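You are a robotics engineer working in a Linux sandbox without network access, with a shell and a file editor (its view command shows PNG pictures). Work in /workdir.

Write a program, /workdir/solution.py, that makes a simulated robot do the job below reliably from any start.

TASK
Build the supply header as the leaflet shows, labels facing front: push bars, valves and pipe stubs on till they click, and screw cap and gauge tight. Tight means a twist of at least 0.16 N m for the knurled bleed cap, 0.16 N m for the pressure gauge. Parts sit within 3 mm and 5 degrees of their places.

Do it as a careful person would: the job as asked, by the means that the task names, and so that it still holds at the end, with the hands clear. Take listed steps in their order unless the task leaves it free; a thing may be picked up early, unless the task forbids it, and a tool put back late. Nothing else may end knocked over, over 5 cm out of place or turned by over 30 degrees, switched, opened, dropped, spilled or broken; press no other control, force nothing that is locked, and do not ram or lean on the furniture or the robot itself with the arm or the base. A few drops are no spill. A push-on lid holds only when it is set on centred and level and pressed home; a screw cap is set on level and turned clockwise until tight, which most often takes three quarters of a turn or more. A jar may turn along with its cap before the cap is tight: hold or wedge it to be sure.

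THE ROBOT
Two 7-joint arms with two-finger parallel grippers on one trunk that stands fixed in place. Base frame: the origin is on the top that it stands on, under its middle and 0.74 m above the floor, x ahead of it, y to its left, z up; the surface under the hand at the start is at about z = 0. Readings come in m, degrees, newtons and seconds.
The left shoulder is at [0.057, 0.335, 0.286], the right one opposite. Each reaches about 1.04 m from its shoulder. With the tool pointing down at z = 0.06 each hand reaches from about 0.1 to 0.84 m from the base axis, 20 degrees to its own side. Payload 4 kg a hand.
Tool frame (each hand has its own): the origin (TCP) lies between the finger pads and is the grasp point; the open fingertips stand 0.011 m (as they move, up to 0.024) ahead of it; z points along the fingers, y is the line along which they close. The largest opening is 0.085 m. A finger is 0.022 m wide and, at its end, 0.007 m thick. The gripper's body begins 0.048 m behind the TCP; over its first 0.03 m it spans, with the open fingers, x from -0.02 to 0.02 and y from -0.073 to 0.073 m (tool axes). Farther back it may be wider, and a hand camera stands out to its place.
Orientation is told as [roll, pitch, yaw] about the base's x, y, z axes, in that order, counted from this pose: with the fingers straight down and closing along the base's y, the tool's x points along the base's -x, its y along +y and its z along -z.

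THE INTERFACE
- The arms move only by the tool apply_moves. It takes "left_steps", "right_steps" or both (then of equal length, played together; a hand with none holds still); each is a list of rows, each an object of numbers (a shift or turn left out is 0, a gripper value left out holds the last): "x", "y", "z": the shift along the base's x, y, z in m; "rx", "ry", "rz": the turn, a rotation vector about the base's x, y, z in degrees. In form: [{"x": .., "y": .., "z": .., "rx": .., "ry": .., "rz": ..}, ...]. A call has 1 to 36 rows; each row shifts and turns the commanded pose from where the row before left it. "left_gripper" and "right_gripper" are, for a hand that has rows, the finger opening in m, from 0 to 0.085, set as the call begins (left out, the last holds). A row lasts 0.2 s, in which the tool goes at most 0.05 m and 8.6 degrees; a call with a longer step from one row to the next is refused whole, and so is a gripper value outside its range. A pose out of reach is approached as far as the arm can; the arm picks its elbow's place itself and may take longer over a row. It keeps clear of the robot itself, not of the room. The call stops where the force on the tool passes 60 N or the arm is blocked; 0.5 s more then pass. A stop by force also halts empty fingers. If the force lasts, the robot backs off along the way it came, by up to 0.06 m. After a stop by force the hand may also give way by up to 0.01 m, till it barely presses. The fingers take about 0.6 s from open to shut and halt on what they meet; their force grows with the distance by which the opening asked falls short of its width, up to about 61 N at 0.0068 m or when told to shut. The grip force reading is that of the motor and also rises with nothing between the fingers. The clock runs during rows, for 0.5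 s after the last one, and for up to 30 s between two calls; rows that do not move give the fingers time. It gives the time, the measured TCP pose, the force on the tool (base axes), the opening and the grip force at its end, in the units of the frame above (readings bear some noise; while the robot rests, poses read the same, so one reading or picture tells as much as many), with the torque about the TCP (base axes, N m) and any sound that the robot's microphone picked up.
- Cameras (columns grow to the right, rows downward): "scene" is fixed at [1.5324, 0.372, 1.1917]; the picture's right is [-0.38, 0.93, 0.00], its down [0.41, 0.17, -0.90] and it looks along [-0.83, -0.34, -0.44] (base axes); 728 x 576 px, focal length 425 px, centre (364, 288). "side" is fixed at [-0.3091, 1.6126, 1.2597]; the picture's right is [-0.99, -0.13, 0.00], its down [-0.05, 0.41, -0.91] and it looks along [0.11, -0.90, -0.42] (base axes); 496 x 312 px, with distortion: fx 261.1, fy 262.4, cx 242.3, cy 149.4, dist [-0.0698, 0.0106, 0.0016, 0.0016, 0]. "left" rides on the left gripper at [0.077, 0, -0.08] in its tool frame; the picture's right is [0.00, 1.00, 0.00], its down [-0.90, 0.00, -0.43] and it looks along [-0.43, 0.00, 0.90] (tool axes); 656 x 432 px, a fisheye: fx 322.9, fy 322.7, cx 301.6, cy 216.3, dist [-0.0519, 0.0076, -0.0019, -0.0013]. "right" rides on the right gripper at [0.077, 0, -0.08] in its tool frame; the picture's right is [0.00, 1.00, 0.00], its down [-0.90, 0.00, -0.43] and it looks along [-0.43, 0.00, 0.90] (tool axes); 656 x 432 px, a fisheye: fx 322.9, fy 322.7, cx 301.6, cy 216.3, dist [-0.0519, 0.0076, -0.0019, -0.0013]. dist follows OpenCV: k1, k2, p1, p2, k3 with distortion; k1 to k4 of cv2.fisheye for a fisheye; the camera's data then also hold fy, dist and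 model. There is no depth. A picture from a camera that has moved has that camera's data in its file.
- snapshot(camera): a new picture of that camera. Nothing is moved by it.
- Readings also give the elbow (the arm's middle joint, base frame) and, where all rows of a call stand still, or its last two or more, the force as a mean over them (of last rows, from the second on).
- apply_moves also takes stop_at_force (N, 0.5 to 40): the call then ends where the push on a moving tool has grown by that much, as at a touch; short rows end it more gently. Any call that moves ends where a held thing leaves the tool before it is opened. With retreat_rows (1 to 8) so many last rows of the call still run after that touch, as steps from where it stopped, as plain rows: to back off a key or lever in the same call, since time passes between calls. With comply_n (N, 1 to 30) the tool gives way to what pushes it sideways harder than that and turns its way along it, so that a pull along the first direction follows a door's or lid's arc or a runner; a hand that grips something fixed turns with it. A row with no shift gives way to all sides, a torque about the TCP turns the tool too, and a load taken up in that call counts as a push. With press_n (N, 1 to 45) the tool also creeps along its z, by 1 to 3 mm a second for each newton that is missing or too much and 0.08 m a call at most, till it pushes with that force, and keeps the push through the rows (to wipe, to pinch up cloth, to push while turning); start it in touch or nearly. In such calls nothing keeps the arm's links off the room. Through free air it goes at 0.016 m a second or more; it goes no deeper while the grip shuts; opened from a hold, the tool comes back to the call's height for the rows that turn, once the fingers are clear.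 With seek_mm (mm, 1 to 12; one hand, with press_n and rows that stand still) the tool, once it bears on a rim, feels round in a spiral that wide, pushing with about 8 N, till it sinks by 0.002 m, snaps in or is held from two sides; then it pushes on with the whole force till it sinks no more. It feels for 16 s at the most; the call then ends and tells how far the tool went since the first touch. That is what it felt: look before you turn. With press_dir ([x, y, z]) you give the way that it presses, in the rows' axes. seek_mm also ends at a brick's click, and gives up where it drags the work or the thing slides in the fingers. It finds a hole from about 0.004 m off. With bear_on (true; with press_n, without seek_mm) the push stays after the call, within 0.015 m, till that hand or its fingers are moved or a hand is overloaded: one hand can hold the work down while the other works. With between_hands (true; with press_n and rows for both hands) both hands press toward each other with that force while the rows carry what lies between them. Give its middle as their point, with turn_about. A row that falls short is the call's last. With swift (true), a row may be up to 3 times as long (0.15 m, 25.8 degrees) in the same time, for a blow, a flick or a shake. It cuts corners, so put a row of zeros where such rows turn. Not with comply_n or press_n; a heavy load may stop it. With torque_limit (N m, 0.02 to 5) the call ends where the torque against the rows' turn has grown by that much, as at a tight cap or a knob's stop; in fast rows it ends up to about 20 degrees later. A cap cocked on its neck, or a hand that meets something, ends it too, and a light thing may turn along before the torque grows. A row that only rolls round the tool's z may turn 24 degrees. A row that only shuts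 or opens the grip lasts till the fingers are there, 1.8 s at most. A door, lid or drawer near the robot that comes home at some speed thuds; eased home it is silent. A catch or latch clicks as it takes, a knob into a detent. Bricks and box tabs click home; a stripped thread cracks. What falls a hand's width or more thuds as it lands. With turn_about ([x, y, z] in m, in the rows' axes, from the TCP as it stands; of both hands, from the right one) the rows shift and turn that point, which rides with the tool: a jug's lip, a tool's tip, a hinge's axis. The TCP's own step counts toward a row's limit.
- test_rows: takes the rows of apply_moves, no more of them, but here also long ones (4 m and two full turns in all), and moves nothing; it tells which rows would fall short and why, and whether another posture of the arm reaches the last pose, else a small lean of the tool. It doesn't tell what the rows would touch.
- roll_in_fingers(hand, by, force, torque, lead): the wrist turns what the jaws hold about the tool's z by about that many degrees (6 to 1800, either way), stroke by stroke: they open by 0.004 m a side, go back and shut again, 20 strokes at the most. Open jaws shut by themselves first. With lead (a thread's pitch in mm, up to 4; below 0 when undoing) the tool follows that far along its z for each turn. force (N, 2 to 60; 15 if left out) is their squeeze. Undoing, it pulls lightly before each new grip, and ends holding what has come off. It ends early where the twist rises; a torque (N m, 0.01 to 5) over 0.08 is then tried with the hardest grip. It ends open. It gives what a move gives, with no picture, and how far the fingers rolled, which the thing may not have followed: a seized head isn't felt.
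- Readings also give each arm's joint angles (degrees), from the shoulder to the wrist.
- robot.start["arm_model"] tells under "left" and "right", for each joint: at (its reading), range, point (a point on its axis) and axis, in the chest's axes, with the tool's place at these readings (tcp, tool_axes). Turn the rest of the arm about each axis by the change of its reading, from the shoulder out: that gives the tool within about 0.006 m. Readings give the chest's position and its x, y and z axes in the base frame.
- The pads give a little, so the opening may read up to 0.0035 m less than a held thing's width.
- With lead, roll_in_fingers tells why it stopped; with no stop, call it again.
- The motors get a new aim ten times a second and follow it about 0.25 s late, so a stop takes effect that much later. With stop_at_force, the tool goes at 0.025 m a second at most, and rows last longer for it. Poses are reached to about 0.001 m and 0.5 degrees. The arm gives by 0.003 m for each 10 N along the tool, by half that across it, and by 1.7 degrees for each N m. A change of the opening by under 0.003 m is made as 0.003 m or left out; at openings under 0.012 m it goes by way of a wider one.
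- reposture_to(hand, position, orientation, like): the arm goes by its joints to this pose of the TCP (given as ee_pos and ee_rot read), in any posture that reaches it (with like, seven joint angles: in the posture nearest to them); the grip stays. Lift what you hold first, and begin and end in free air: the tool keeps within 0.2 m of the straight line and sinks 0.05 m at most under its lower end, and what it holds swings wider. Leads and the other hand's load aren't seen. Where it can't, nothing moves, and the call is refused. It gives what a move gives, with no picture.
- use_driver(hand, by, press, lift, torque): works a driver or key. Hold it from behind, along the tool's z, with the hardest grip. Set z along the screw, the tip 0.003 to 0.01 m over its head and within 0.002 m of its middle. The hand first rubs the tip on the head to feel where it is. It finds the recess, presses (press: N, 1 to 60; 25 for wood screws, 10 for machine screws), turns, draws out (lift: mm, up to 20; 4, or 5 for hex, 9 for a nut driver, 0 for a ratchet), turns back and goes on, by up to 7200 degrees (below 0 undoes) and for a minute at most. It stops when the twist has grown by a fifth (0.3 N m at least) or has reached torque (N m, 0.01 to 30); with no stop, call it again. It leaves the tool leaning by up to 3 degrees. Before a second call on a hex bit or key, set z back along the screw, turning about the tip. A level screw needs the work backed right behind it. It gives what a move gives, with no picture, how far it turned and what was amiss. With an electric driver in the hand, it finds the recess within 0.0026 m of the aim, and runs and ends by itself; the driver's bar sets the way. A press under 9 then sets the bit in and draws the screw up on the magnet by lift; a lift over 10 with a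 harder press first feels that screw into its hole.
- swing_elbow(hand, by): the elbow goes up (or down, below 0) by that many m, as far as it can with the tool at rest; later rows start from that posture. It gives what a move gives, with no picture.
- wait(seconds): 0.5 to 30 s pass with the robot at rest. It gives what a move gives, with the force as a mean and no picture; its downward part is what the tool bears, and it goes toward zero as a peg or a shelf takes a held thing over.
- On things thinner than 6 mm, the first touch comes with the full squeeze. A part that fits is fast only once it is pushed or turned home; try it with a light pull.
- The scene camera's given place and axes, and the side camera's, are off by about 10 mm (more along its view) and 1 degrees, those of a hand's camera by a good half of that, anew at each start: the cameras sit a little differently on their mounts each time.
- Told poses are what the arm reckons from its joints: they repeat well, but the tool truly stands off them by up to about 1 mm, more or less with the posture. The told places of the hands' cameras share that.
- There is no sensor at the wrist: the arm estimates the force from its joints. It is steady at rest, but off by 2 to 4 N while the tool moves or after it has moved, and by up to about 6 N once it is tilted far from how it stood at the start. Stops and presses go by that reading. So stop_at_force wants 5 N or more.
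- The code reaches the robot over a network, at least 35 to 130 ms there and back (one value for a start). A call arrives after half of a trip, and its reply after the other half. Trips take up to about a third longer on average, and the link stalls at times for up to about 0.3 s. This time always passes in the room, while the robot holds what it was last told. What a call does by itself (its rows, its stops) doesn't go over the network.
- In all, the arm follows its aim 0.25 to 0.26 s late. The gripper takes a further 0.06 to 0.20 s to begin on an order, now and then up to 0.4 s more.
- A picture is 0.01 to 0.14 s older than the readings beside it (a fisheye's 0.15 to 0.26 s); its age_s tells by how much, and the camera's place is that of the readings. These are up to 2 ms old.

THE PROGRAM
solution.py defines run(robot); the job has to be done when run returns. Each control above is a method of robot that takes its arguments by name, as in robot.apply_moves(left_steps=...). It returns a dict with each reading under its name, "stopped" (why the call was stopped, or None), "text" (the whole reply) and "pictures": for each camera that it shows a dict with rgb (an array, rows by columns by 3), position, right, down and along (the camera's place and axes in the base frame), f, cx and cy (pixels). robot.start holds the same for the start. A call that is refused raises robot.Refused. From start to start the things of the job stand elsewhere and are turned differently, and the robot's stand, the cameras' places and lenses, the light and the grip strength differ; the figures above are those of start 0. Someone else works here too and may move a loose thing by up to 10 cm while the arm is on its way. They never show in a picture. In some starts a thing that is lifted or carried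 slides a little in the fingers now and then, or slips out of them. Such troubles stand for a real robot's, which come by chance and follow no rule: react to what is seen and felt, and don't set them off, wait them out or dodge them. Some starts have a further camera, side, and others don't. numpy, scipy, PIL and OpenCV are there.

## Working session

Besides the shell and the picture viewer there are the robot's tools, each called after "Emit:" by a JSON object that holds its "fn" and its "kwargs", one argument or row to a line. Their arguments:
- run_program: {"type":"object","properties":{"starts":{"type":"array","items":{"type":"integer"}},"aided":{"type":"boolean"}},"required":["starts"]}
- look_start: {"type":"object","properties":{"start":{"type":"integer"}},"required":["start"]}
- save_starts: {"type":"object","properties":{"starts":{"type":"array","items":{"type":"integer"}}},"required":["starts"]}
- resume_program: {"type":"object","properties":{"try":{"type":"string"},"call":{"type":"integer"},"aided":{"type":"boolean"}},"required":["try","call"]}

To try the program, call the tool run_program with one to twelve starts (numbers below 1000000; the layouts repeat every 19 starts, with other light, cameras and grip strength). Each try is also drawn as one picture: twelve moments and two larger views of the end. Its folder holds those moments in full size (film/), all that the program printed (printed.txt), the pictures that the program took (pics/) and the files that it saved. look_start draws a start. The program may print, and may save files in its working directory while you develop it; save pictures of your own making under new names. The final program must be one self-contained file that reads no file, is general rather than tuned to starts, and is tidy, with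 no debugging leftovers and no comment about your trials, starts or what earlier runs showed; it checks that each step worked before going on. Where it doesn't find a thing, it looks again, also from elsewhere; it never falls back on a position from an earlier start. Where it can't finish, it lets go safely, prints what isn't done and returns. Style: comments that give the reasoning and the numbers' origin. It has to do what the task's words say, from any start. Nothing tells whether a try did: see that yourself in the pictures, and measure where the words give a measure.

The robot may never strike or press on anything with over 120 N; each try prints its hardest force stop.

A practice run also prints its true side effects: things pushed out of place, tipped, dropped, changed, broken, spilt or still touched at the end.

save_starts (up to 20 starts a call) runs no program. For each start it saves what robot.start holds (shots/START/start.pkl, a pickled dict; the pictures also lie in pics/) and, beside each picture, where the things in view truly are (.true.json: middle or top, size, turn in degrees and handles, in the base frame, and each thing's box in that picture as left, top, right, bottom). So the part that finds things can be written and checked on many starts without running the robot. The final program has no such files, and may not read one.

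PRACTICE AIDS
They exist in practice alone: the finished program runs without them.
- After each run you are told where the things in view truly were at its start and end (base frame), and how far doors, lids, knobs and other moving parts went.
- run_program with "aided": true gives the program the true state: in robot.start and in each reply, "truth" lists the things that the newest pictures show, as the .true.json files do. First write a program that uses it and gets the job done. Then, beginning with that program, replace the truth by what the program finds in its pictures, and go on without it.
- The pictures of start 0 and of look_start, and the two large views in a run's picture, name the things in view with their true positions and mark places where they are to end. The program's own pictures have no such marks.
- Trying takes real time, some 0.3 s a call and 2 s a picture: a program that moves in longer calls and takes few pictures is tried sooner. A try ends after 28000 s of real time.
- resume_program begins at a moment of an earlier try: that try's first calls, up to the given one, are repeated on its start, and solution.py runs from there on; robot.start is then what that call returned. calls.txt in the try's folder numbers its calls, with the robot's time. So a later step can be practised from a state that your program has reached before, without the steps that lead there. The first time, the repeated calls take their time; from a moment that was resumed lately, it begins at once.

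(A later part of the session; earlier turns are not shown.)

```bash
cd /workdir && ls && wc -l src/*.py && cat src/p1_motion.py
```

```text
dev
pics
runs
shots
solution.py
src
start0
  336 src/p1_motion.py
  234 src/p2_shapes.py
  211 src/p3_vision.py
  228 src/p4_search.py
  150 src/p5_bench.py
  264 src/p6_plan.py
  325 src/p7_work.py
 1748 total
import copy
import functools
import itertools

import cv2
import numpy as np
from scipy import ndimage
from scipy.optimize import linear_sum_assignment
from scipy.spatial import ConvexHull
from scipy.spatial.transform import Rotation

MM = 0.001
UP = np.array([0.0, 0.0, 1.0])


class Trouble(Exception):
    """A step went wrong in a way that calls for a new look and another attempt."""


# ----------------------------------------------------------------------------------------------
# Poses (4 x 4 matrices; metres and degrees)
# ----------------------------------------------------------------------------------------------

def shift(*xyz):
    pose = np.eye(4)
    pose[:3, 3] = np.ravel(xyz)
    return pose


def spin(vector):
    """The turn by a rotation vector in radians."""
    pose = np.eye(4)
    pose[:3, :3] = cv2.Rodrigues(np.asarray(vector, float))[0]
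    return pose


def turn(axis, degrees):
    return spin(np.eye(3)["xyz".index(axis)] * np.radians(degrees))


def inverse(pose):
    back = np.eye(4)
    back[:3, :3] = pose[:3, :3].T
    back[:3, 3] = -pose[:3, 3] @ pose[:3, :3]
    return back


def carry(pose, points):
    return points @ pose[:3, :3].T + pose[:3, 3]


def raised(pose, height):
    return shift(0, 0, height) @ pose


def moved_to(pose, position):
    return shift(position - pose[:3, 3]) @ pose


def between(start, end):
    """Shift and rotation vector (radians), in base axes, that lead from one pose to another."""
    rotation = Rotation.from_matrix(end[:3, :3] @ start[:3, :3].T)
    return np.r_[end[:3, 3] - start[:3, 3], rotation.as_rotvec()]


def stepped(pose, step):
    return moved_to(spin(step[3:]) @ pose, pose[:3, 3] + step[:3])


def wrapped(degrees):
    return (degrees + 180) % 360 - 180


def heading(vector):
    return np.degrees(np.arctan2(vector[1], vector[0]))


def angle(a, b):
    return np.degrees(np.arccos(np.clip(a @ b / np.sqrt((a @ a) * (b @ b)), -1, 1)))


def close(a, b, millimetres, degrees):
    step = between(a, b)
    return np.linalg.norm(step[:3]) < millimetres * MM and np.linalg.norm(step[3:]) < np.radians(degrees)


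HAND_DOWN = np.diag([-1.0, 1.0, -1.0, 1.0])     # the tool's axes at roll = pitch = yaw = 0


def tool_pose(position, yaw=0.0, pitch=0.0):
    return shift(position) @ turn("z", yaw) @ turn("y", pitch) @ HAND_DOWN


def yaw_and_lean(tool):
    """Splits a tool's attitude into a yaw and the lean (rotation vector) that comes before it."""
    x, y, z, w = Rotation.from_matrix((tool @ HAND_DOWN)[:3, :3]).as_quat()
    yaw = wrapped(np.degrees(2 * np.arctan2(z, w)))
    return yaw, between(HAND_DOWN, turn("z", -yaw) @ tool)[3:]


# ----------------------------------------------------------------------------------------------
# The arms
# ----------------------------------------------------------------------------------------------

SWIVEL = 65     # up to this angle the elbow stays above the shoulder, and so above the leaflet


def as_row(step):
    values = np.r_[step[:3], np.degrees(step[3:])]
    return dict(zip(("x", "y", "z", "rx", "ry", "rz"), map(float, values)))


class Arm:
    """One arm: its readings, its kinematics and its moves."""

    def __init__(self, robot, name):
        self.robot, self.name = robot, name
        model = robot.start["arm_model"][name]
        chest = shift(robot.start["chest position"])
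        chest[:3, :3] = np.transpose(robot.start["chest axes"])
        self.at = np.radians(model["at"])
        self.low, self.high = np.radians(model["range"]).T
        self.points = carry(chest, np.array(model["point"]))
        self.axes = np.array(model["axis"]) @ chest[:3, :3].T
        self.axes /= np.linalg.norm(self.axes, axis=1, keepdims=True)
        self.shoulder = self.points[1]
        self.clicked = False            # since this was last reset
        self.read(robot.start)
        self.home = self.pose
        self.wrist = np.linalg.norm(self.points[5] - self.pose[:3, 3])    # behind the TCP
        self.mount = np.zeros(6)        # how its camera sits off the told place
        self.parked = False
        self.barred = []                # poses to which it has found no way

    def read(self, reply):
        self.pose = shift(reply[self.name + "_ee_pos"])
        attitude = Rotation.from_euler("xyz", reply[self.name + "_ee_rot"], degrees=True)
        self.pose[:3, :3] = attitude.as_matrix() @ HAND_DOWN[:3, :3]
        self.joints = np.radians(reply[self.name + "_joint angles"])
        self.opening = reply[self.name + "_grip_width"]
        self.clicked |= any(line.startswith("heard") and "snap" in line for line in reply.get("text", "").split("\n"))
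        P(setattr(self, 'force', np.array(reply.get(self.name + "_mean force", reply[self.name + "_wrist_force"]))))
        return reply

    # ---- kinematics

    def chain(self, joints):
        """Tool pose, Jacobian and joint points at these joint angles."""
        link, points, axes = np.eye(4), np.zeros((7, 3)), np.zeros((7, 3))
        for i, change in enumerate(joints - self.at):
            points[i], axes[i] = carry(link, self.points[i]), link[:3, :3] @ self.axes[i]
            step = spin(self.axes[i] * change)
            step[:3, 3] = self.points[i] - step[:3, :3] @ self.points[i]
            link = link @ step
        tool = link @ self.home
        return tool, np.c_[np.cross(axes, tool[:3, 3] - points), axes].T, points

    def solve(self, goal, joints, margin=0.0):
        """The joint angles for a pose by the least joint motion, as the robot's rows go; or None."""
        low, high = self.low + margin, self.high - margin
        joints = np.clip(joints, low, high)
        for _ in range(40):
            tool, jacobian, _ = self.chain(joints)
            error = between(tool, goal)
            if np.abs(error).max() < 5e-4:
                return joints
            free = np.ones(7, bool)
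            for _ in range(3):
                active = jacobian * free
                step = active.T @ np.linalg.solve(active @ active.T + 1e-4 * np.eye(6), error)
                stuck = ((joints <= low) & (step < 0)) | ((joints >= high) & (step > 0))
                if not stuck.any():
                    break
                free &= ~stuck
            joints = np.clip(joints + step * min(1, 0.3 / np.abs(step).max()), low, high)
        return None

    def follow(self, poses, joints):
        """The posture in which a run through these poses ends, and its worst swivel; or None.

        The swivel is the angle by which the elbow has swung down from its highest place. It grows
        when the wrist is wound against one of its ends.
        """
        swivel = 0
        for pose in poses:
            joints = self.solve(pose, joints)
            if joints is None:
                return None
            elbow, wrist = self.chain(joints)[2][[3, 5]] - self.shoulder
            swivel = max(swivel, angle(np.cross(wrist, elbow), np.cross(wrist, UP)))
        return joints, swivel

    def wrist_at(self, tool):
        return tool[:3, 3] - self.wrist * tool[:3, 2]

    def stretch(self, tool):
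        """Distance from shoulder to wrist, which the elbow's range confines."""
        return np.linalg.norm(self.wrist_at(tool) - self.shoulder)

    def reaches(self, tool):
        # The elbow's ends (145 and 2 degrees) give 0.243 and 0.735 m; the rest is a reserve for
        # corrections and for the lead of the command while pressing.
        return 0.253 < self.stretch(tool) < 0.715 and not any(close(tool, pose, 60, 35) for pose in self.barred)

    def azimuth(self, position):
        return heading(position - self.shoulder)

    def postures(self, poses):
        """Postures at the first pose from which all the others follow, high elbow first."""
        found, facing = [], np.sign(self.axes[0, 2]) * self.azimuth(self.wrist_at(poses[0]))
        for twist, roll in itertools.product((0, -50, 50), (-120, 0, 120)):
            joints = self.solve(poses[0], np.radians([facing + twist, 25, twist, 95, 0, 60, roll]), margin=np.radians(3))
            end = None if joints is None else self.follow(poses, joints)
            if end is not None and end[1] < SWIVEL:
                room = min(np.min(np.minimum(q - self.low, self.high - q)[[0, 2, 4, 5, 6]])
                           for q in (joints, end[0]))
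                found.append((np.cos(np.radians(end[1])) + min(room, 0.5), joints))
        return [joints for _, joints in sorted(found, key=lambda entry: -entry[0])]

    # ---- moves

    def rows(self, rows, grip=None, **options):
        if grip is not None:
            options[self.name + "_gripper"] = float(np.clip(grip, 0, 0.085))
        self.parked = False
        return self.read(self.robot.apply_moves(**{self.name + "_steps": rows}, **options))

    def rows_through(self, poses, stride):
        """Rows from the measured pose on; a row may be 0.05 m and 8.6 degrees long."""
        rows = []
        for start, end in zip([self.pose] + poses, poses):
            step = between(start, end)
            count = max(np.linalg.norm(step[:3]) / stride, np.degrees(np.linalg.norm(step[3:])) / 8.4)
            count = max(1, int(np.ceil(count)))
            rows += [as_row(step / count)] * count
        return rows

    def move(self, poses, stride=0.045, grip=None, exact=True):
        """Goes through the poses in straight lines; anything that ends the move early is trouble."""
        rows = self.rows_through(list(poses), stride)
        for first in range(0, len(rows), 36):
            reply = self.rows(rows[first:first + 36], grip)
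            if reply["stopped"] or (exact and "out of reach" in reply["text"]):
                raise Trouble(f"{self.name} arm: {reply['stopped'] or 'a pose was out of reach'}")

    def touch(self, goal, force):
        """Goes slowly toward the goal till it is there or meets that much force."""
        return self.rows(self.rows_through([goal], 0.005), stop_at_force=force)

    def press(self, force, rows=8, **options):
        return self.rows([{}] * rows, press_n=force, press_dir=[0, 0, -1], **options)

    def rise(self, height):
        """Straight up and slowly, as when fingers or a part have to come clear of something."""
        self.move([raised(self.pose, height)], stride=0.015)

    def grip(self, opening):
        """A single row that stands still lasts till the fingers are there."""
        return self.rows([{}], grip=opening)

    def can(self, poses):
        """Asks the robot itself, which also knows where the arm would meet its own body."""
        poses = poses[::-1][::len(poses) // 36 + 1][::-1]
        rows = [as_row(between(a, b)) for a, b in zip([self.pose] + poses, poses)]
        try:
            return "fall short" not in self.robot.test_rows(**{self.name + "_steps": rows})["text"]
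        except self.robot.Refused:
            return False

    def arc(self, start, end, long_way):
        """Poses that swing round the arm's own foot instead of cutting across it."""
        (yaw0, lean0), (yaw1, lean1) = yaw_and_lean(start), yaw_and_lean(end)
        yaw = wrapped(yaw1 - yaw0)
        yaw -= 360 * np.sign(yaw) * long_way
        polar0, polar1 = ([np.linalg.norm((p[:3, 3] - self.shoulder)[:2]), self.azimuth(p[:3, 3]), p[2, 3]]
                          for p in (start, end))
        change = np.subtract(polar1, polar0)
        length = np.linalg.norm([change[0], np.radians(change[1]) * max(polar0[0], polar1[0]), change[2]])
        turned = abs(yaw) + np.degrees(np.linalg.norm(lean1 - lean0))
        poses = []
        for part in np.linspace(0, 1, int(max(length / 0.085, turned / 16)) + 2)[1:]:
            radius, azimuth, z = polar0 + part * change
            position = self.shoulder * [1, 1, 0] + carry(turn("z", azimuth), np.array([radius, 0, z]))
            poses.append(shift(position) @ turn("z", yaw0 + part * yaw)
                         @ spin(lean0 + part * (lean1 - lean0)) @ HAND_DOWN)
        return poses

    def aloft(self, tool, height):
        """The pose above this one at that height at least, drawn in where that is too far."""
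        high = raised(tool, max(0, height - tool[2, 3]))
        inward = (self.shoulder - high[:3, 3]) * [1, 1, 0]
        while self.stretch(high) > 0.725:
            high = shift(0.01 * inward) @ high
        return high

    def overhead(self, tool):
        """Upright under the wrist, and so high that a change of posture, which may sink by 0.05 m, clears the leaflet."""
        return self.aloft(tool_pose(self.wrist_at(tool) * [1, 1, 0], yaw_and_lean(tool)[0]), 0.38)

    def travel(self, goal, height, then=(), grip=None):
        """Up to a safe height, across and down to the goal, in a posture that suits what follows."""
        start, landing, ways = self.aloft(self.pose, height), [self.aloft(goal, height), goal], []
        for long_way in (False, True):
            path = [start] + self.arc(start, landing[0], long_way) + [goal]
            end = self.follow(path + list(then), self.joints)
            if end is not None and end[1] < SWIVEL:
                ways.append((end[1] + 25 * long_way, path))
        for _, path in sorted(ways, key=lambda way: way[0]):
            if self.can(path + list(then)):
                return self.move(path, grip=grip)
        # With a joint at its end the rise may fall a little short, which the change of posture makes good.
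        self.move([start, self.overhead(self.pose)], grip=grip, exact=False)
        over = self.overhead(goal)
        for joints in self.postures([over] + landing + list(then))[:3]:
            try:
                reply = self.read(self.robot.reposture_to(hand=self.name, position=over[:3, 3].tolist(),
                                                          orientation=[0, 0, float(yaw_and_lean(over)[0])],
                                                          like=np.degrees(joints).tolist()))
            except self.robot.Refused:
                continue
            if reply["stopped"]:
                raise Trouble(f"{self.name} arm: {reply['stopped']}")
            if self.can(landing + list(then)):
                return self.move(landing)
        self.barred.append(goal)
        raise Trouble(f"{self.name} arm: no way to {goal[:3, 3].round(3)}")

    def park(self):
        """Stretched out to its own side, so that even its upper arm leans away from the work."""
        if not self.parked:
            azimuth = 80 * np.sign(self.shoulder[1]) if self.name == "left" else -25
            reach = 0.58 if self.name == "left" else 0.36
            spot = self.shoulder * [1, 1, 0] + carry(turn("z", azimuth), np.array([reach, 0, 0.4]))
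            self.travel(tool_pose(spot, azimuth - 120), 0.3)
            self.parked = True
```

```bash
cd /workdir && cat src/p2_shapes.py src/p3_vision.py
```

```text
# ----------------------------------------------------------------------------------------------
# Shapes (given in mm, as measured in calibrated close-up pictures)
# ----------------------------------------------------------------------------------------------

GREY, WOOD, BRASS, COPPER, RED, BLUE, BLACK, WHITE = range(8)


class Solid:
    """A convex piece of one colour: the planes of its faces, and points along its edges."""

    def __init__(self, corners, colour):
        self.corners, self.colour = np.array(corners, float) * MM, colour
        self.middle = self.corners.mean(axis=0)
        self.radius = np.linalg.norm(self.corners - self.middle, axis=1).max()
        hull = ConvexHull(self.corners)
        self.planes = np.unique(hull.equations.round(7), axis=0)
        points, along, faces = [], [], []
        for face, corner in itertools.product(range(len(hull.simplices)), range(3)):
            other = hull.neighbors[face, corner]
            normals = hull.equations[[face, other], :3]
            if other > face and normals[0] @ normals[1] < 0.9999:
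                start, end = self.corners[np.delete(hull.simplices[face], corner)]
                length = np.linalg.norm(end - start)
                count = int(np.ceil(length / max(2 * MM, length / 40)))
                points += [start + (end - start) * (i + 0.5) / count for i in range(count)]
                along += [(end - start) / length] * count
                faces += [normals] * count
        self.points, self.along, self.faces = np.array(points), np.array(along), np.array(faces)

    def moved(self, pose):
        other, rotation = copy.copy(self), pose[:3, :3].T
        other.corners, other.middle, other.points = (carry(pose, p) for p in (self.corners, self.middle, self.points))
        other.along, other.faces, other.planes = self.along @ rotation, self.faces @ rotation, self.planes @ inverse(pose)
        return other

    def depth(self, origin, rays):
        """How far these unit rays go till they meet it."""
        depth = np.full(len(rays), np.inf)
        near = passing(origin, rays, self.middle, self.radius)
        if near.any():
            slope = rays[near] @ self.planes[:, :3].T + 1e-12
            reach = -(self.planes[:, :3] @ origin + self.planes[:, 3]) / slope
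            enter = np.where(slope < 0, reach, 0).max(axis=1)
            leave = np.where(slope > 0, reach, np.inf).min(axis=1)
            depth[near] = np.where((enter < leave) & (enter > 0.02), enter, np.inf)    # not the camera's own case
        return depth


def passing(origin, rays, middle, radius):
    offset = middle - origin
    return offset @ offset - np.maximum(rays @ offset, 0) ** 2 < radius ** 2


def block(xs, ys, zs, colour):
    return Solid(list(itertools.product(xs, ys, zs)), colour)


def lathe(profile, colour, y=0.0):
    """A round piece about an upright axis, from pairs of height and diameter."""
    around = np.radians(np.arange(0, 360, 12))
    return Solid([(d / 2 * np.cos(a), y + d / 2 * np.sin(a), z) for z, d in profile for a in around], colour)


class Shape:
    """Solids in a thing's own frame: z up as it stands in the header, the origin under its foot."""

    def __init__(self, solids):
        self.solids = solids
        self.corners = np.vstack([solid.corners for solid in solids])
        self.middle = (self.corners.min(axis=0) + self.corners.max(axis=0)) / 2
        self.radius = np.linalg.norm(self.corners - self.middle, axis=1).max()

    def skin(self):
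        """Points all over it, closer together on its smaller pieces."""
        skin = []
        for solid in self.solids:
            halves = (solid.corners[:, None] + solid.corners).reshape(-1, 3) / 2
            points = np.vstack([solid.corners, solid.points, halves])
            cells = np.round(points / min(solid.radius / 5, 0.02))
            skin.append(points[np.unique(cells, axis=0, return_index=True)[1]])
        return np.vstack(skin)


class Thing:
    """A shape at a pose in the base frame."""

    def __init__(self, shape, pose):
        self.shape, self.pose = shape, pose

    @property
    def middle(self):
        return carry(self.pose, self.shape.middle)

    @property
    def corners(self):
        return carry(self.pose, self.shape.corners)

    def overlaps(self, other):
        """Seen from above, they share over a third of the smaller one's outline."""
        outlines = [cv2.convexHull(np.float32(thing.corners[:, :2] / MM)) for thing in (self, other)]
        return cv2.intersectConvexConvex(*outlines)[0] > min(map(cv2.contourArea, outlines)) / 3


class Group(Thing):
    """Things that are fixed to each other, as one thing whose frame starts as the base's."""

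    def __init__(self, things):
        super().__init__(Shape([solid.moved(thing.pose) for thing in things for solid in thing.shape.solids]), np.eye(4))


def cast(things, origin, rays):
    """The depth of what each ray meets first, and its colour; the table lies behind everything."""
    depth, colour = np.full(len(rays), np.inf), np.full(len(rays), GREY)
    for thing in things:
        near = np.flatnonzero(passing(origin, rays, thing.middle, thing.shape.radius))
        if len(near):
            start, local = carry(inverse(thing.pose), origin), rays[near] @ thing.pose[:3, :3]
            for solid in thing.shape.solids:
                met = solid.depth(start, local)
                first = met < depth[near]
                depth[near[first]], colour[near[first]] = met[first], solid.colour
    return depth, colour


# Every frame is chosen so that in the finished header its axes are the board's: labels and handles
# face -x, which is the front, and the nipples are at the -y end.
ROWS = {RED: 42, BLUE: -42}         # x of the hot and the cold clips on the board
SPIGOTS, NIPPLE = (85, 28, -29), -83    # y on a bar
BOARD_TOP, CLIP_FLOOR = 18, 24


def board_shape():
    solids = [block((-80, 80), (-145, 145), (0, BOARD_TOP), WOOD)]
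    for (colour, x), end in itertools.product(ROWS.items(), (1, -1)):
        solids.append(block((x - 18.4, x + 18.4), (90, 119) if end > 0 else (-124, -95), (18, CLIP_FLOOR), colour))
        tab = ((13.3, 24), (18.4, 24), (18.4, 44), (16.3, 44), (13.3, 40))
        solids += [Solid([(x + side * out, end * y, z) for out, z in tab for y in (99, 115)], colour)
                   for side in (1, -1)]
        wall = ((118.5, 24), (124, 24), (124, 35.6), (121, 35.6), (118.5, 32))
        solids.append(Solid([(x + out, end * y, z) for y, z in wall for out in (-12, 12)], colour))
    return Shape(solids)


def bar_shape(colour):
    section = ((13, 0), (13, 21.5), (8.8, 26))
    solids = [Solid([(side * x, y, z) for x, z in section for side in (1, -1) for y in (-118, 118)], BRASS),
              block((-13.2, -12.5), (-90, 90), (6, 18.7), colour),
              lathe([(26, 18), (32, 18)], BRASS, NIPPLE), lathe([(32, 9.8), (41.7, 9.8)], BRASS, NIPPLE)]
    solids += [block((-7.5, 7.5), (y - 13, y + 13), (25.5, 26.2), colour) for y in (56.5, -0.5)]
    for y in SPIGOTS:
        solids += [lathe([(26, 20.7), (30.4, 20.7)], BRASS, y), lathe([(30.4, 15.2), (50, 15.2)], COPPER, y),
                   lathe([(49.5, 12.5), (50.1, 12.5)], BLACK, y)]
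    return Shape(solids)


def valve_shape(colour):
    return Shape([lathe([(0, 25), (1, 27), (20, 27), (21.5, 23)], BRASS), lathe([(21.5, 23), (32.5, 23)], BRASS),
                  lathe([(32.5, 23), (34, 27), (49.5, 27), (51, 24)], BRASS), lathe([(51, 23), (54, 23)], colour),
                  block((-17, -10), (-3, 3), (24, 30), BRASS), block((-22, -17), (-4.8, 4.8), (11.7, 42.3), colour)])


def stub_shape(colour):
    return Shape([lathe([(0, 15), (62.3, 15)], colour), lathe([(62.3, 16.8), (69, 16.8), (70.8, 14)], BLACK)])


def cap_shape():
    return Shape([lathe([(0, 28), (16.5, 28), (17.6, 26)], BRASS)])


def gauge_shape():
    return Shape([lathe([(0, 27), (18, 27)], BRASS), lathe([(18, 41.8), (34, 41.8), (34.8, 40.2)], BLACK),
                  lathe([(34.3, 38.6), (34.9, 38.6)], WHITE)])


def fingertip(opening):
    """How far the fingertips stand ahead of the TCP: they swing on links 57 mm long."""
    return (np.sqrt(57 ** 2 - (opening / MM / 2 - 5.5) ** 2) - 32.5) * MM


@functools.cache
def hand_shape(opening):
    """Gripper, camera and wrist in the tool's frame, for an opening in whole mm."""
    inner, tip = opening / 2, fingertip(opening * MM) / MM
    finger = [(11, inner, tip), (11, inner + 7.5, tip), (11, inner + 13, tip - 7), (11, inner + 13, tip - 38),
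              (11, inner, tip - 38)]
    links = [(13, inner, tip - 38), (14, inner + 31, tip - 42), (17, 63 + opening / 15, -60 - opening / 4),
             (19, 45, -88), (19, 3, -72)]
    solids = [Solid([(face * x, side * y, z) for x, y, z in piece for face in (1, -1)], BLACK)
              for piece in (finger, links) for side in (1, -1)]
    palm = Solid([(x, side * y, z) for x in (-16, 16) for side in (1, -1) for y, z in ((20, -47), (42, -80), (38, -100))],
                 BLACK)
    return Shape(solids + [palm, lathe([(-100, 78), (-310, 80)], BLACK), block((-56, -30), (-19, 19), (-119, -81), BLACK),
                           block((63, 100), (-20, 20), (-116, -80), BLACK), block((38, 85), (-30, 30), (-166, -100), BLACK)])


class Kind:
    """A sort of part: its shape, the colours that mark it, and the ways in which it can rest."""

    def __init__(self, name, shape, marks, rests, yaws, is_round=False):
        self.name, self.shape, self.marks, self.yaws, self.round = name, shape, marks, yaws, is_round
        self.colours = sorted({solid.colour for solid in shape.solids})
        # Each rest is its pose on a level top, with the middle over the origin.
        self.rests = []
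        for rest in rests:
            middle, lowest = carry(rest, shape.middle), carry(rest, shape.corners)[:, 2].min()
            self.rests.append(shift(-middle[0], -middle[1], rest[2, 3] - lowest) @ rest)


class Part(Thing):
    def __init__(self, kind, pose):
        super().__init__(kind.shape, pose)
        self.kind = kind
        self.measured = True    # not so once it has been set down


STANDING, LYING, HEADFIRST = np.eye(4), turn("x", 90), turn("x", 180)
BOARD = Kind("board", board_shape(), (RED, BLUE), [STANDING], range(0, 360, 6))
RACK = Kind("rack", Shape([block((-47, 47), (-72, 72), (0, 24), WOOD)]), (), [STANDING], range(0, 180, 6))
BASES = (BOARD, RACK)
CAP = Kind("bleed cap", cap_shape(), (), [STANDING, LYING], range(0, 180, 20), is_round=True)
GAUGE = Kind("gauge", gauge_shape(), (WHITE,), [STANDING, LYING], range(0, 360, 20), is_round=True)
BAR, VALVE, STUB = {}, {}, {}
for hue, word in ((RED, "red"), (BLUE, "blue")):
    BAR[hue] = Kind(word + " bar", bar_shape(hue), (COPPER, hue), [STANDING, turn("y", 90), turn("y", -90)],
                    range(0, 360, 4))
    # A lying valve rolls till its handle touches the top, 22 degrees below level.
    VALVE[hue] = Kind(word + " valve", valve_shape(hue), (hue,),
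                      [STANDING, LYING @ turn("z", 22), LYING @ turn("z", 158), HEADFIRST], range(0, 360, 12))
    # The rack's holes are 19 mm deep.
    STUB[hue] = Kind(word + " stub", stub_shape(hue), (hue,), [STANDING, shift(0, 0, -19 * MM), LYING],
                     range(0, 360, 10), is_round=True)


# ----------------------------------------------------------------------------------------------
# Pictures, and fitting shapes to their edges
# ----------------------------------------------------------------------------------------------

COLOURS = [
    (GREY, 2.34, (0.0, 0.0, 0.06), (0.02, 0.02, 0.11)),
    (GREY, 0.66, (0.01, -0.02, -0.44), (0.02, 0.02, 0.16)),
    (WOOD, 0.59, (0.11, -0.2, 0.32), (0.04, 0.02, 0.1)),
    (WOOD, 0.59, (0.19, -0.28, 0.03), (0.02, 0.03, 0.19)),
    (WOOD, 0.32, (0.24, -0.34, -0.31), (0.02, 0.03, 0.29)),
    (BRASS, 0.42, (0.26, -0.68, -0.47), (0.02, 0.05, 0.24)),
    (BRASS, 0.29, (0.21, -0.52, -0.6), (0.03, 0.09, 0.27)),
    (BRASS, 0.24, (0.32, -0.78, -0.68), (0.03, 0.07, 0.21)),
    (BRASS, 0.06, (0.04, -0.21, 0.4), (0.04, 0.17, 0.12)),
    (COPPER, 0.26, (0.63, -0.54, -0.83), (0.06, 0.09, 0.15)),
    (COPPER, 0.04, (0.43, -0.37, -0.11), (0.08, 0.06, 0.21)),
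    (RED, 0.35, (1.09, -0.13, -1.03), (0.16, 0.05, 0.4)),
    (RED, 0.34, (0.84, -0.31, -0.83), (0.17, 0.06, 0.2)),
    (RED, 0.31, (0.82, -0.06, -0.42), (0.14, 0.03, 0.2)),
    (BLUE, 0.38, (-0.19, 0.39, -0.41), (0.05, 0.05, 0.32)),
    (BLUE, 0.33, (-0.39, 0.56, -0.84), (0.1, 0.09, 0.45)),
    (BLUE, 0.28, (0.04, 0.17, -0.75), (0.08, 0.1, 0.21)),
    (BLACK, 0.41, (0.04, -0.01, -0.42), (0.02, 0.02, 0.32)),
    (BLACK, 0.29, (0.07, -0.03, -1.14), (0.03, 0.03, 0.16)),
    (WHITE, 0.3, (0.03, -0.04, 0.41), (0.03, 0.02, 0.15)),
]


def hues(rgb, grey):
    """Log ratios red : green and blue : green, and log brightness, with the table as neutral."""
    red, green, blue = np.moveaxis(np.log(rgb / grey + 0.06), -1, 0)
    return np.stack([red - green, blue - green, (red + green + blue) / 3], axis=-1)


class View:
    """One picture of a hand's fisheye camera."""

    def __init__(self, picture, arm):
        self.arm = arm
        self.image = cv2.GaussianBlur(picture["rgb"].astype(np.float32), (0, 0), 0.6)
        axes = np.transpose([picture["right"], picture["down"], picture["along"]])
        self.told = shift(picture["position"])
        self.told[:3, :3] = Rotation.from_matrix(axes).as_matrix()
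        self.focal = np.array([picture["f"], picture.get("fy", picture["f"])])
        self.centre = np.array([picture["cx"], picture["cy"]])
        self.lens = np.r_[np.asarray(picture["dist"])[::-1], 1.0]
        self.hand = [Thing(hand_shape(round(arm.opening / MM)), arm.pose)]
        self.place()

    def place(self):
        """Takes over the latest estimate of how the camera sits on the hand."""
        self.pose = self.told @ stepped(np.eye(4), self.arm.mount)
        self.clear = ~self.covered(self.hand, 3)

    def pixels(self, points):
        local = carry(inverse(self.pose), points)
        aside = np.hypot(local[..., 0], local[..., 1]) + 1e-12
        off_axis = np.arctan2(aside, local[..., 2])
        scale = off_axis * np.polyval(self.lens, np.minimum(off_axis, 1.2) ** 2) / aside
        return local[..., :2] * scale[..., None] * self.focal + self.centre

    def shows(self, pixels):
        """Inside the frame and inside the lens's circle, which darkens from about 1.03 focal lengths."""
        size = np.array(self.image.shape[1::-1])
        return (((pixels > 2) & (pixels < size - 3)).all(axis=-1)
                & (np.linalg.norm((pixels - self.centre) / self.focal, axis=-1) < 1.0))

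    def covered(self, things, grow):
        """The pixels that these things cover, with a border of so many pixels."""
        mask = np.zeros(self.image.shape[:2], np.uint8)
        for thing in things:
            for solid in thing.shape.solids:
                points = carry(thing.pose, solid.points)
                ahead = (points - self.pose[:3, 3]) @ self.pose[:3, 2] > 0.02
                if ahead.any():
                    cv2.fillConvexPoly(mask, cv2.convexHull(np.int32(self.pixels(points[ahead]) + 0.5)), 1)
        return cv2.dilate(mask, np.ones((2 * grow + 1,) * 2, np.uint8)) > 0

    def find(self, points):
        """Row and column of the points that are neither out of the picture nor behind the hand."""
        pixels = self.pixels(points)
        seen = self.shows(pixels)
        columns, rows = np.int32(pixels[seen] + 0.5).T
        clear = self.clear[rows, columns]
        seen[seen] = clear
        return seen, (rows[clear], columns[clear])

    def colours(self, rgb):
        """How likely these pixel values are of each colour."""
        features = hues(rgb, self.arm.grey).astype(np.float32)
        odds = np.zeros(rgb.shape[:-1] + (8,), np.float32)
        for colour, weight, mean, spread in COLOURS:
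            distance = (((features - np.float32(mean)) / np.float32(spread)) ** 2).sum(axis=-1)
            odds[..., colour] += weight / np.prod(spread) * (1 + distance / 6) ** -4.5
        odds[rgb.min(axis=-1) > 235] = np.eye(8)[WHITE]     # overexposed, so the ratios mean nothing
        return odds / odds.sum(axis=-1, keepdims=True)

    def outline(self, thing, others):
        """Where the thing should show an edge between two colours.

        Gives the points, the shift in space that moves each one outward by a pixel, the colours
        inside and outside, and the solids that they belong to.
        """
        eye = self.pose[:3, 3]
        local_eye = carry(inverse(thing.pose), eye)
        found = []
        for index, solid in enumerate(thing.shape.solids):
            sight = solid.points - local_eye
            facing = np.einsum("nfk,nk->nf", solid.faces, sight)
            rim = facing[:, 0] * facing[:, 1] < 0
            out = np.cross(sight[rim], solid.along[rim])
            out *= np.sign(np.einsum("nfk,nk->n", solid.faces[rim], out))[:, None]
            # An edge that points at the camera is too short in the picture to be found.
            clear = np.linalg.norm(out, axis=1) > 0.15 * np.linalg.norm(sight[rim], axis=1)
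            found.append(np.c_[solid.points[rim], out, np.full((rim.sum(), 2), (solid.colour, index))][clear])
        found = np.vstack(found)
        points = carry(thing.pose, found[:, :3])
        seen = self.shows(self.pixels(points))
        found, points = found[seen], points[seen]
        distance = np.linalg.norm(points - eye, axis=1, keepdims=True)
        out = found[:, 3:6] @ thing.pose[:3, :3].T
        out *= distance / self.focal[0] / np.linalg.norm(out, axis=1, keepdims=True)
        rays = np.vstack([points + k * out - eye for k in (-0.3, -1.6, 0.3, 1.6)])
        rays /= np.linalg.norm(rays, axis=1, keepdims=True)
        depth, colour = (values.reshape(4, -1) for values in cast([thing] + others + self.hand, eye, rays))
        keep = ((colour[:2] == found[:, 6]).all(axis=0) & (colour[2] == colour[3]) & (colour[2] != colour[0])
                & (depth[0] > distance[:, 0] - 4 * MM) & (depth[3] > distance[:, 0] - 8 * MM))
        return points[keep], out[keep], colour[0, keep], colour[3, keep], found[keep, 7].astype(int)

    def edges(self, thing, others, reach):
        """Looks for the outline within so many pixels: points, outward steps, offsets and strengths."""
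        points, out, inner, outer, _ = self.outline(thing, others)
        if not len(points):
            return points, out, np.zeros(0), np.zeros(0)
        steps = np.arange(-2 * int(reach) - 6, 2 * int(reach) + 7) / 2
        start = self.pixels(points)
        lines = (start[:, None] + steps[:, None] * (self.pixels(points + out) - start)[:, None]).astype(np.float32)
        rgb = cv2.remap(self.image, lines[..., 0], lines[..., 1], cv2.INTER_LINEAR)
        odds, each = self.colours(rgb), np.arange(len(points))
        # The right colours 1 to 3 pixels to either side tell an edge from shadows and highlights ...
        side = ndimage.uniform_filter1d(odds[each, :, inner] - odds[each, :, outer], 5, axis=1)
        contrast = np.clip(side[:, 2:-10] - side[:, 10:-2], 0, None) / 2
        # ... and the steepest change of the pixel values tells where exactly it lies.
        slope = np.linalg.norm(rgb[:, 2:] - rgb[:, :-2], axis=2)[:, 4:-4]
        peak = (slope[:, 1:-1] >= slope[:, :-2]) & (slope[:, 1:-1] > slope[:, 2:])
        strength = contrast * peak * slope[:, 1:-1] / (slope[:, 1:-1] + 8)
        best = np.argmax(strength / (1 + (steps[6:-6] / reach) ** 2), axis=1)
        before, at, after = (slope[each, best + k] for k in range(3))
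        fine = np.clip((after - before) / (2 * (2 * at - before - after) + 1e-6), -0.5, 0.5)
        return points, out, steps[6 + best] + fine / 2, strength[each, best]


def solve_step(rows, offsets, weights, slack, drift, scale):
    """The change of the unknowns that meets the edges best, by reweighted least squares.

    An edge counts less from scale pixels off. The unknowns, which have changed by drift so far,
    are held near their first values with the standard deviations in slack.
    """
    step = np.zeros(len(slack))
    for _ in range(6):
        # Neighbouring edge points err alike, so each is taken as no better than one pixel.
        weighted = rows.T * weights / (1 + ((offsets - rows @ step) / scale) ** 2)
        step = np.linalg.solve(weighted @ rows + np.diag(slack ** -2.0), weighted @ offsets - drift / slack ** 2)
    return step


def fit(thing, others, views, slack, reaches=(8, 4, 2), frame=None):
    """Moves a thing onto its edges in the pictures, and tells which share of them it then meets.

    The slack (three in mm, three in degrees) is how far it may be off, in the axes and about the
    origin of the frame; left out, these are the base's axes at the thing's middle.
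    """
    slack = np.r_[np.multiply(slack[:3], MM), np.radians(slack[3:])] + 1e-6
    frame = shift(thing.middle) if frame is None else frame
    first, drift = thing.pose, np.zeros(6)
    for reach in reaches:
        points, out, offsets, strengths = map(np.concatenate, zip(*(view.edges(thing, others, reach) for view in views)))
        across = out / (out ** 2).sum(axis=1, keepdims=True) @ frame[:3, :3]
        rows = np.c_[across, np.cross(carry(inverse(frame), points) - drift[:3], across)]
        step = solve_step(rows, offsets, strengths, slack, drift, reach / 3)
        drift += step
        thing.pose = frame @ stepped(np.eye(4), drift) @ inverse(frame) @ first
    return np.sum((strengths > 0.12) & (np.abs(offsets - rows @ step) < 1.2)) / (len(points) + 10)


def calibrate(things, views, reaches):
    """Fits the cameras' mounts together with the places and yaws of things that rest on the table."""
    arms = list(dict.fromkeys(view.arm for view in views))
    slack = np.r_[np.tile(np.r_[[5 * MM] * 3, [np.radians(0.6)] * 3], len(arms)),
                  np.tile([10 * MM, 10 * MM, np.radians(5)], len(things))]
    for reach in reaches:
        blocks = []
        for view, (index, thing) in itertools.product(views, enumerate(things)):
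            points, out, offsets, strengths = view.edges(thing, [t for t in things if t is not thing], reach)
            across = out / (out ** 2).sum(axis=1, keepdims=True)
            rows = np.zeros((len(points), len(slack)))
            column, own = 6 * arms.index(view.arm), across @ view.told[:3, :3]
            rows[:, column:column + 6] = -np.c_[own, np.cross((points - view.pose[:3, 3]) @ view.told[:3, :3], own)]
            column = 6 * len(arms) + 3 * index
            rows[:, column:column + 3] = np.c_[across[:, :2], np.cross(points - thing.middle, across)[:, 2]]
            blocks.append((rows, offsets, strengths))
        drift = np.r_[np.ravel([arm.mount for arm in arms]), np.zeros(3 * len(things))]
        step = solve_step(*map(np.concatenate, zip(*blocks)), slack, drift, reach / 3)
        for arm, change in zip(arms, step.reshape(-1, 3)[:2 * len(arms)].reshape(-1, 6)):
            arm.mount = arm.mount + change
        for view in views:
            view.place()
        for thing, (x, y, yaw) in zip(things, step[6 * len(arms):].reshape(-1, 3)):
            thing.pose = shift(thing.middle + [x, y, 0]) @ spin(yaw * UP) @ shift(-thing.middle) @ thing.pose
```

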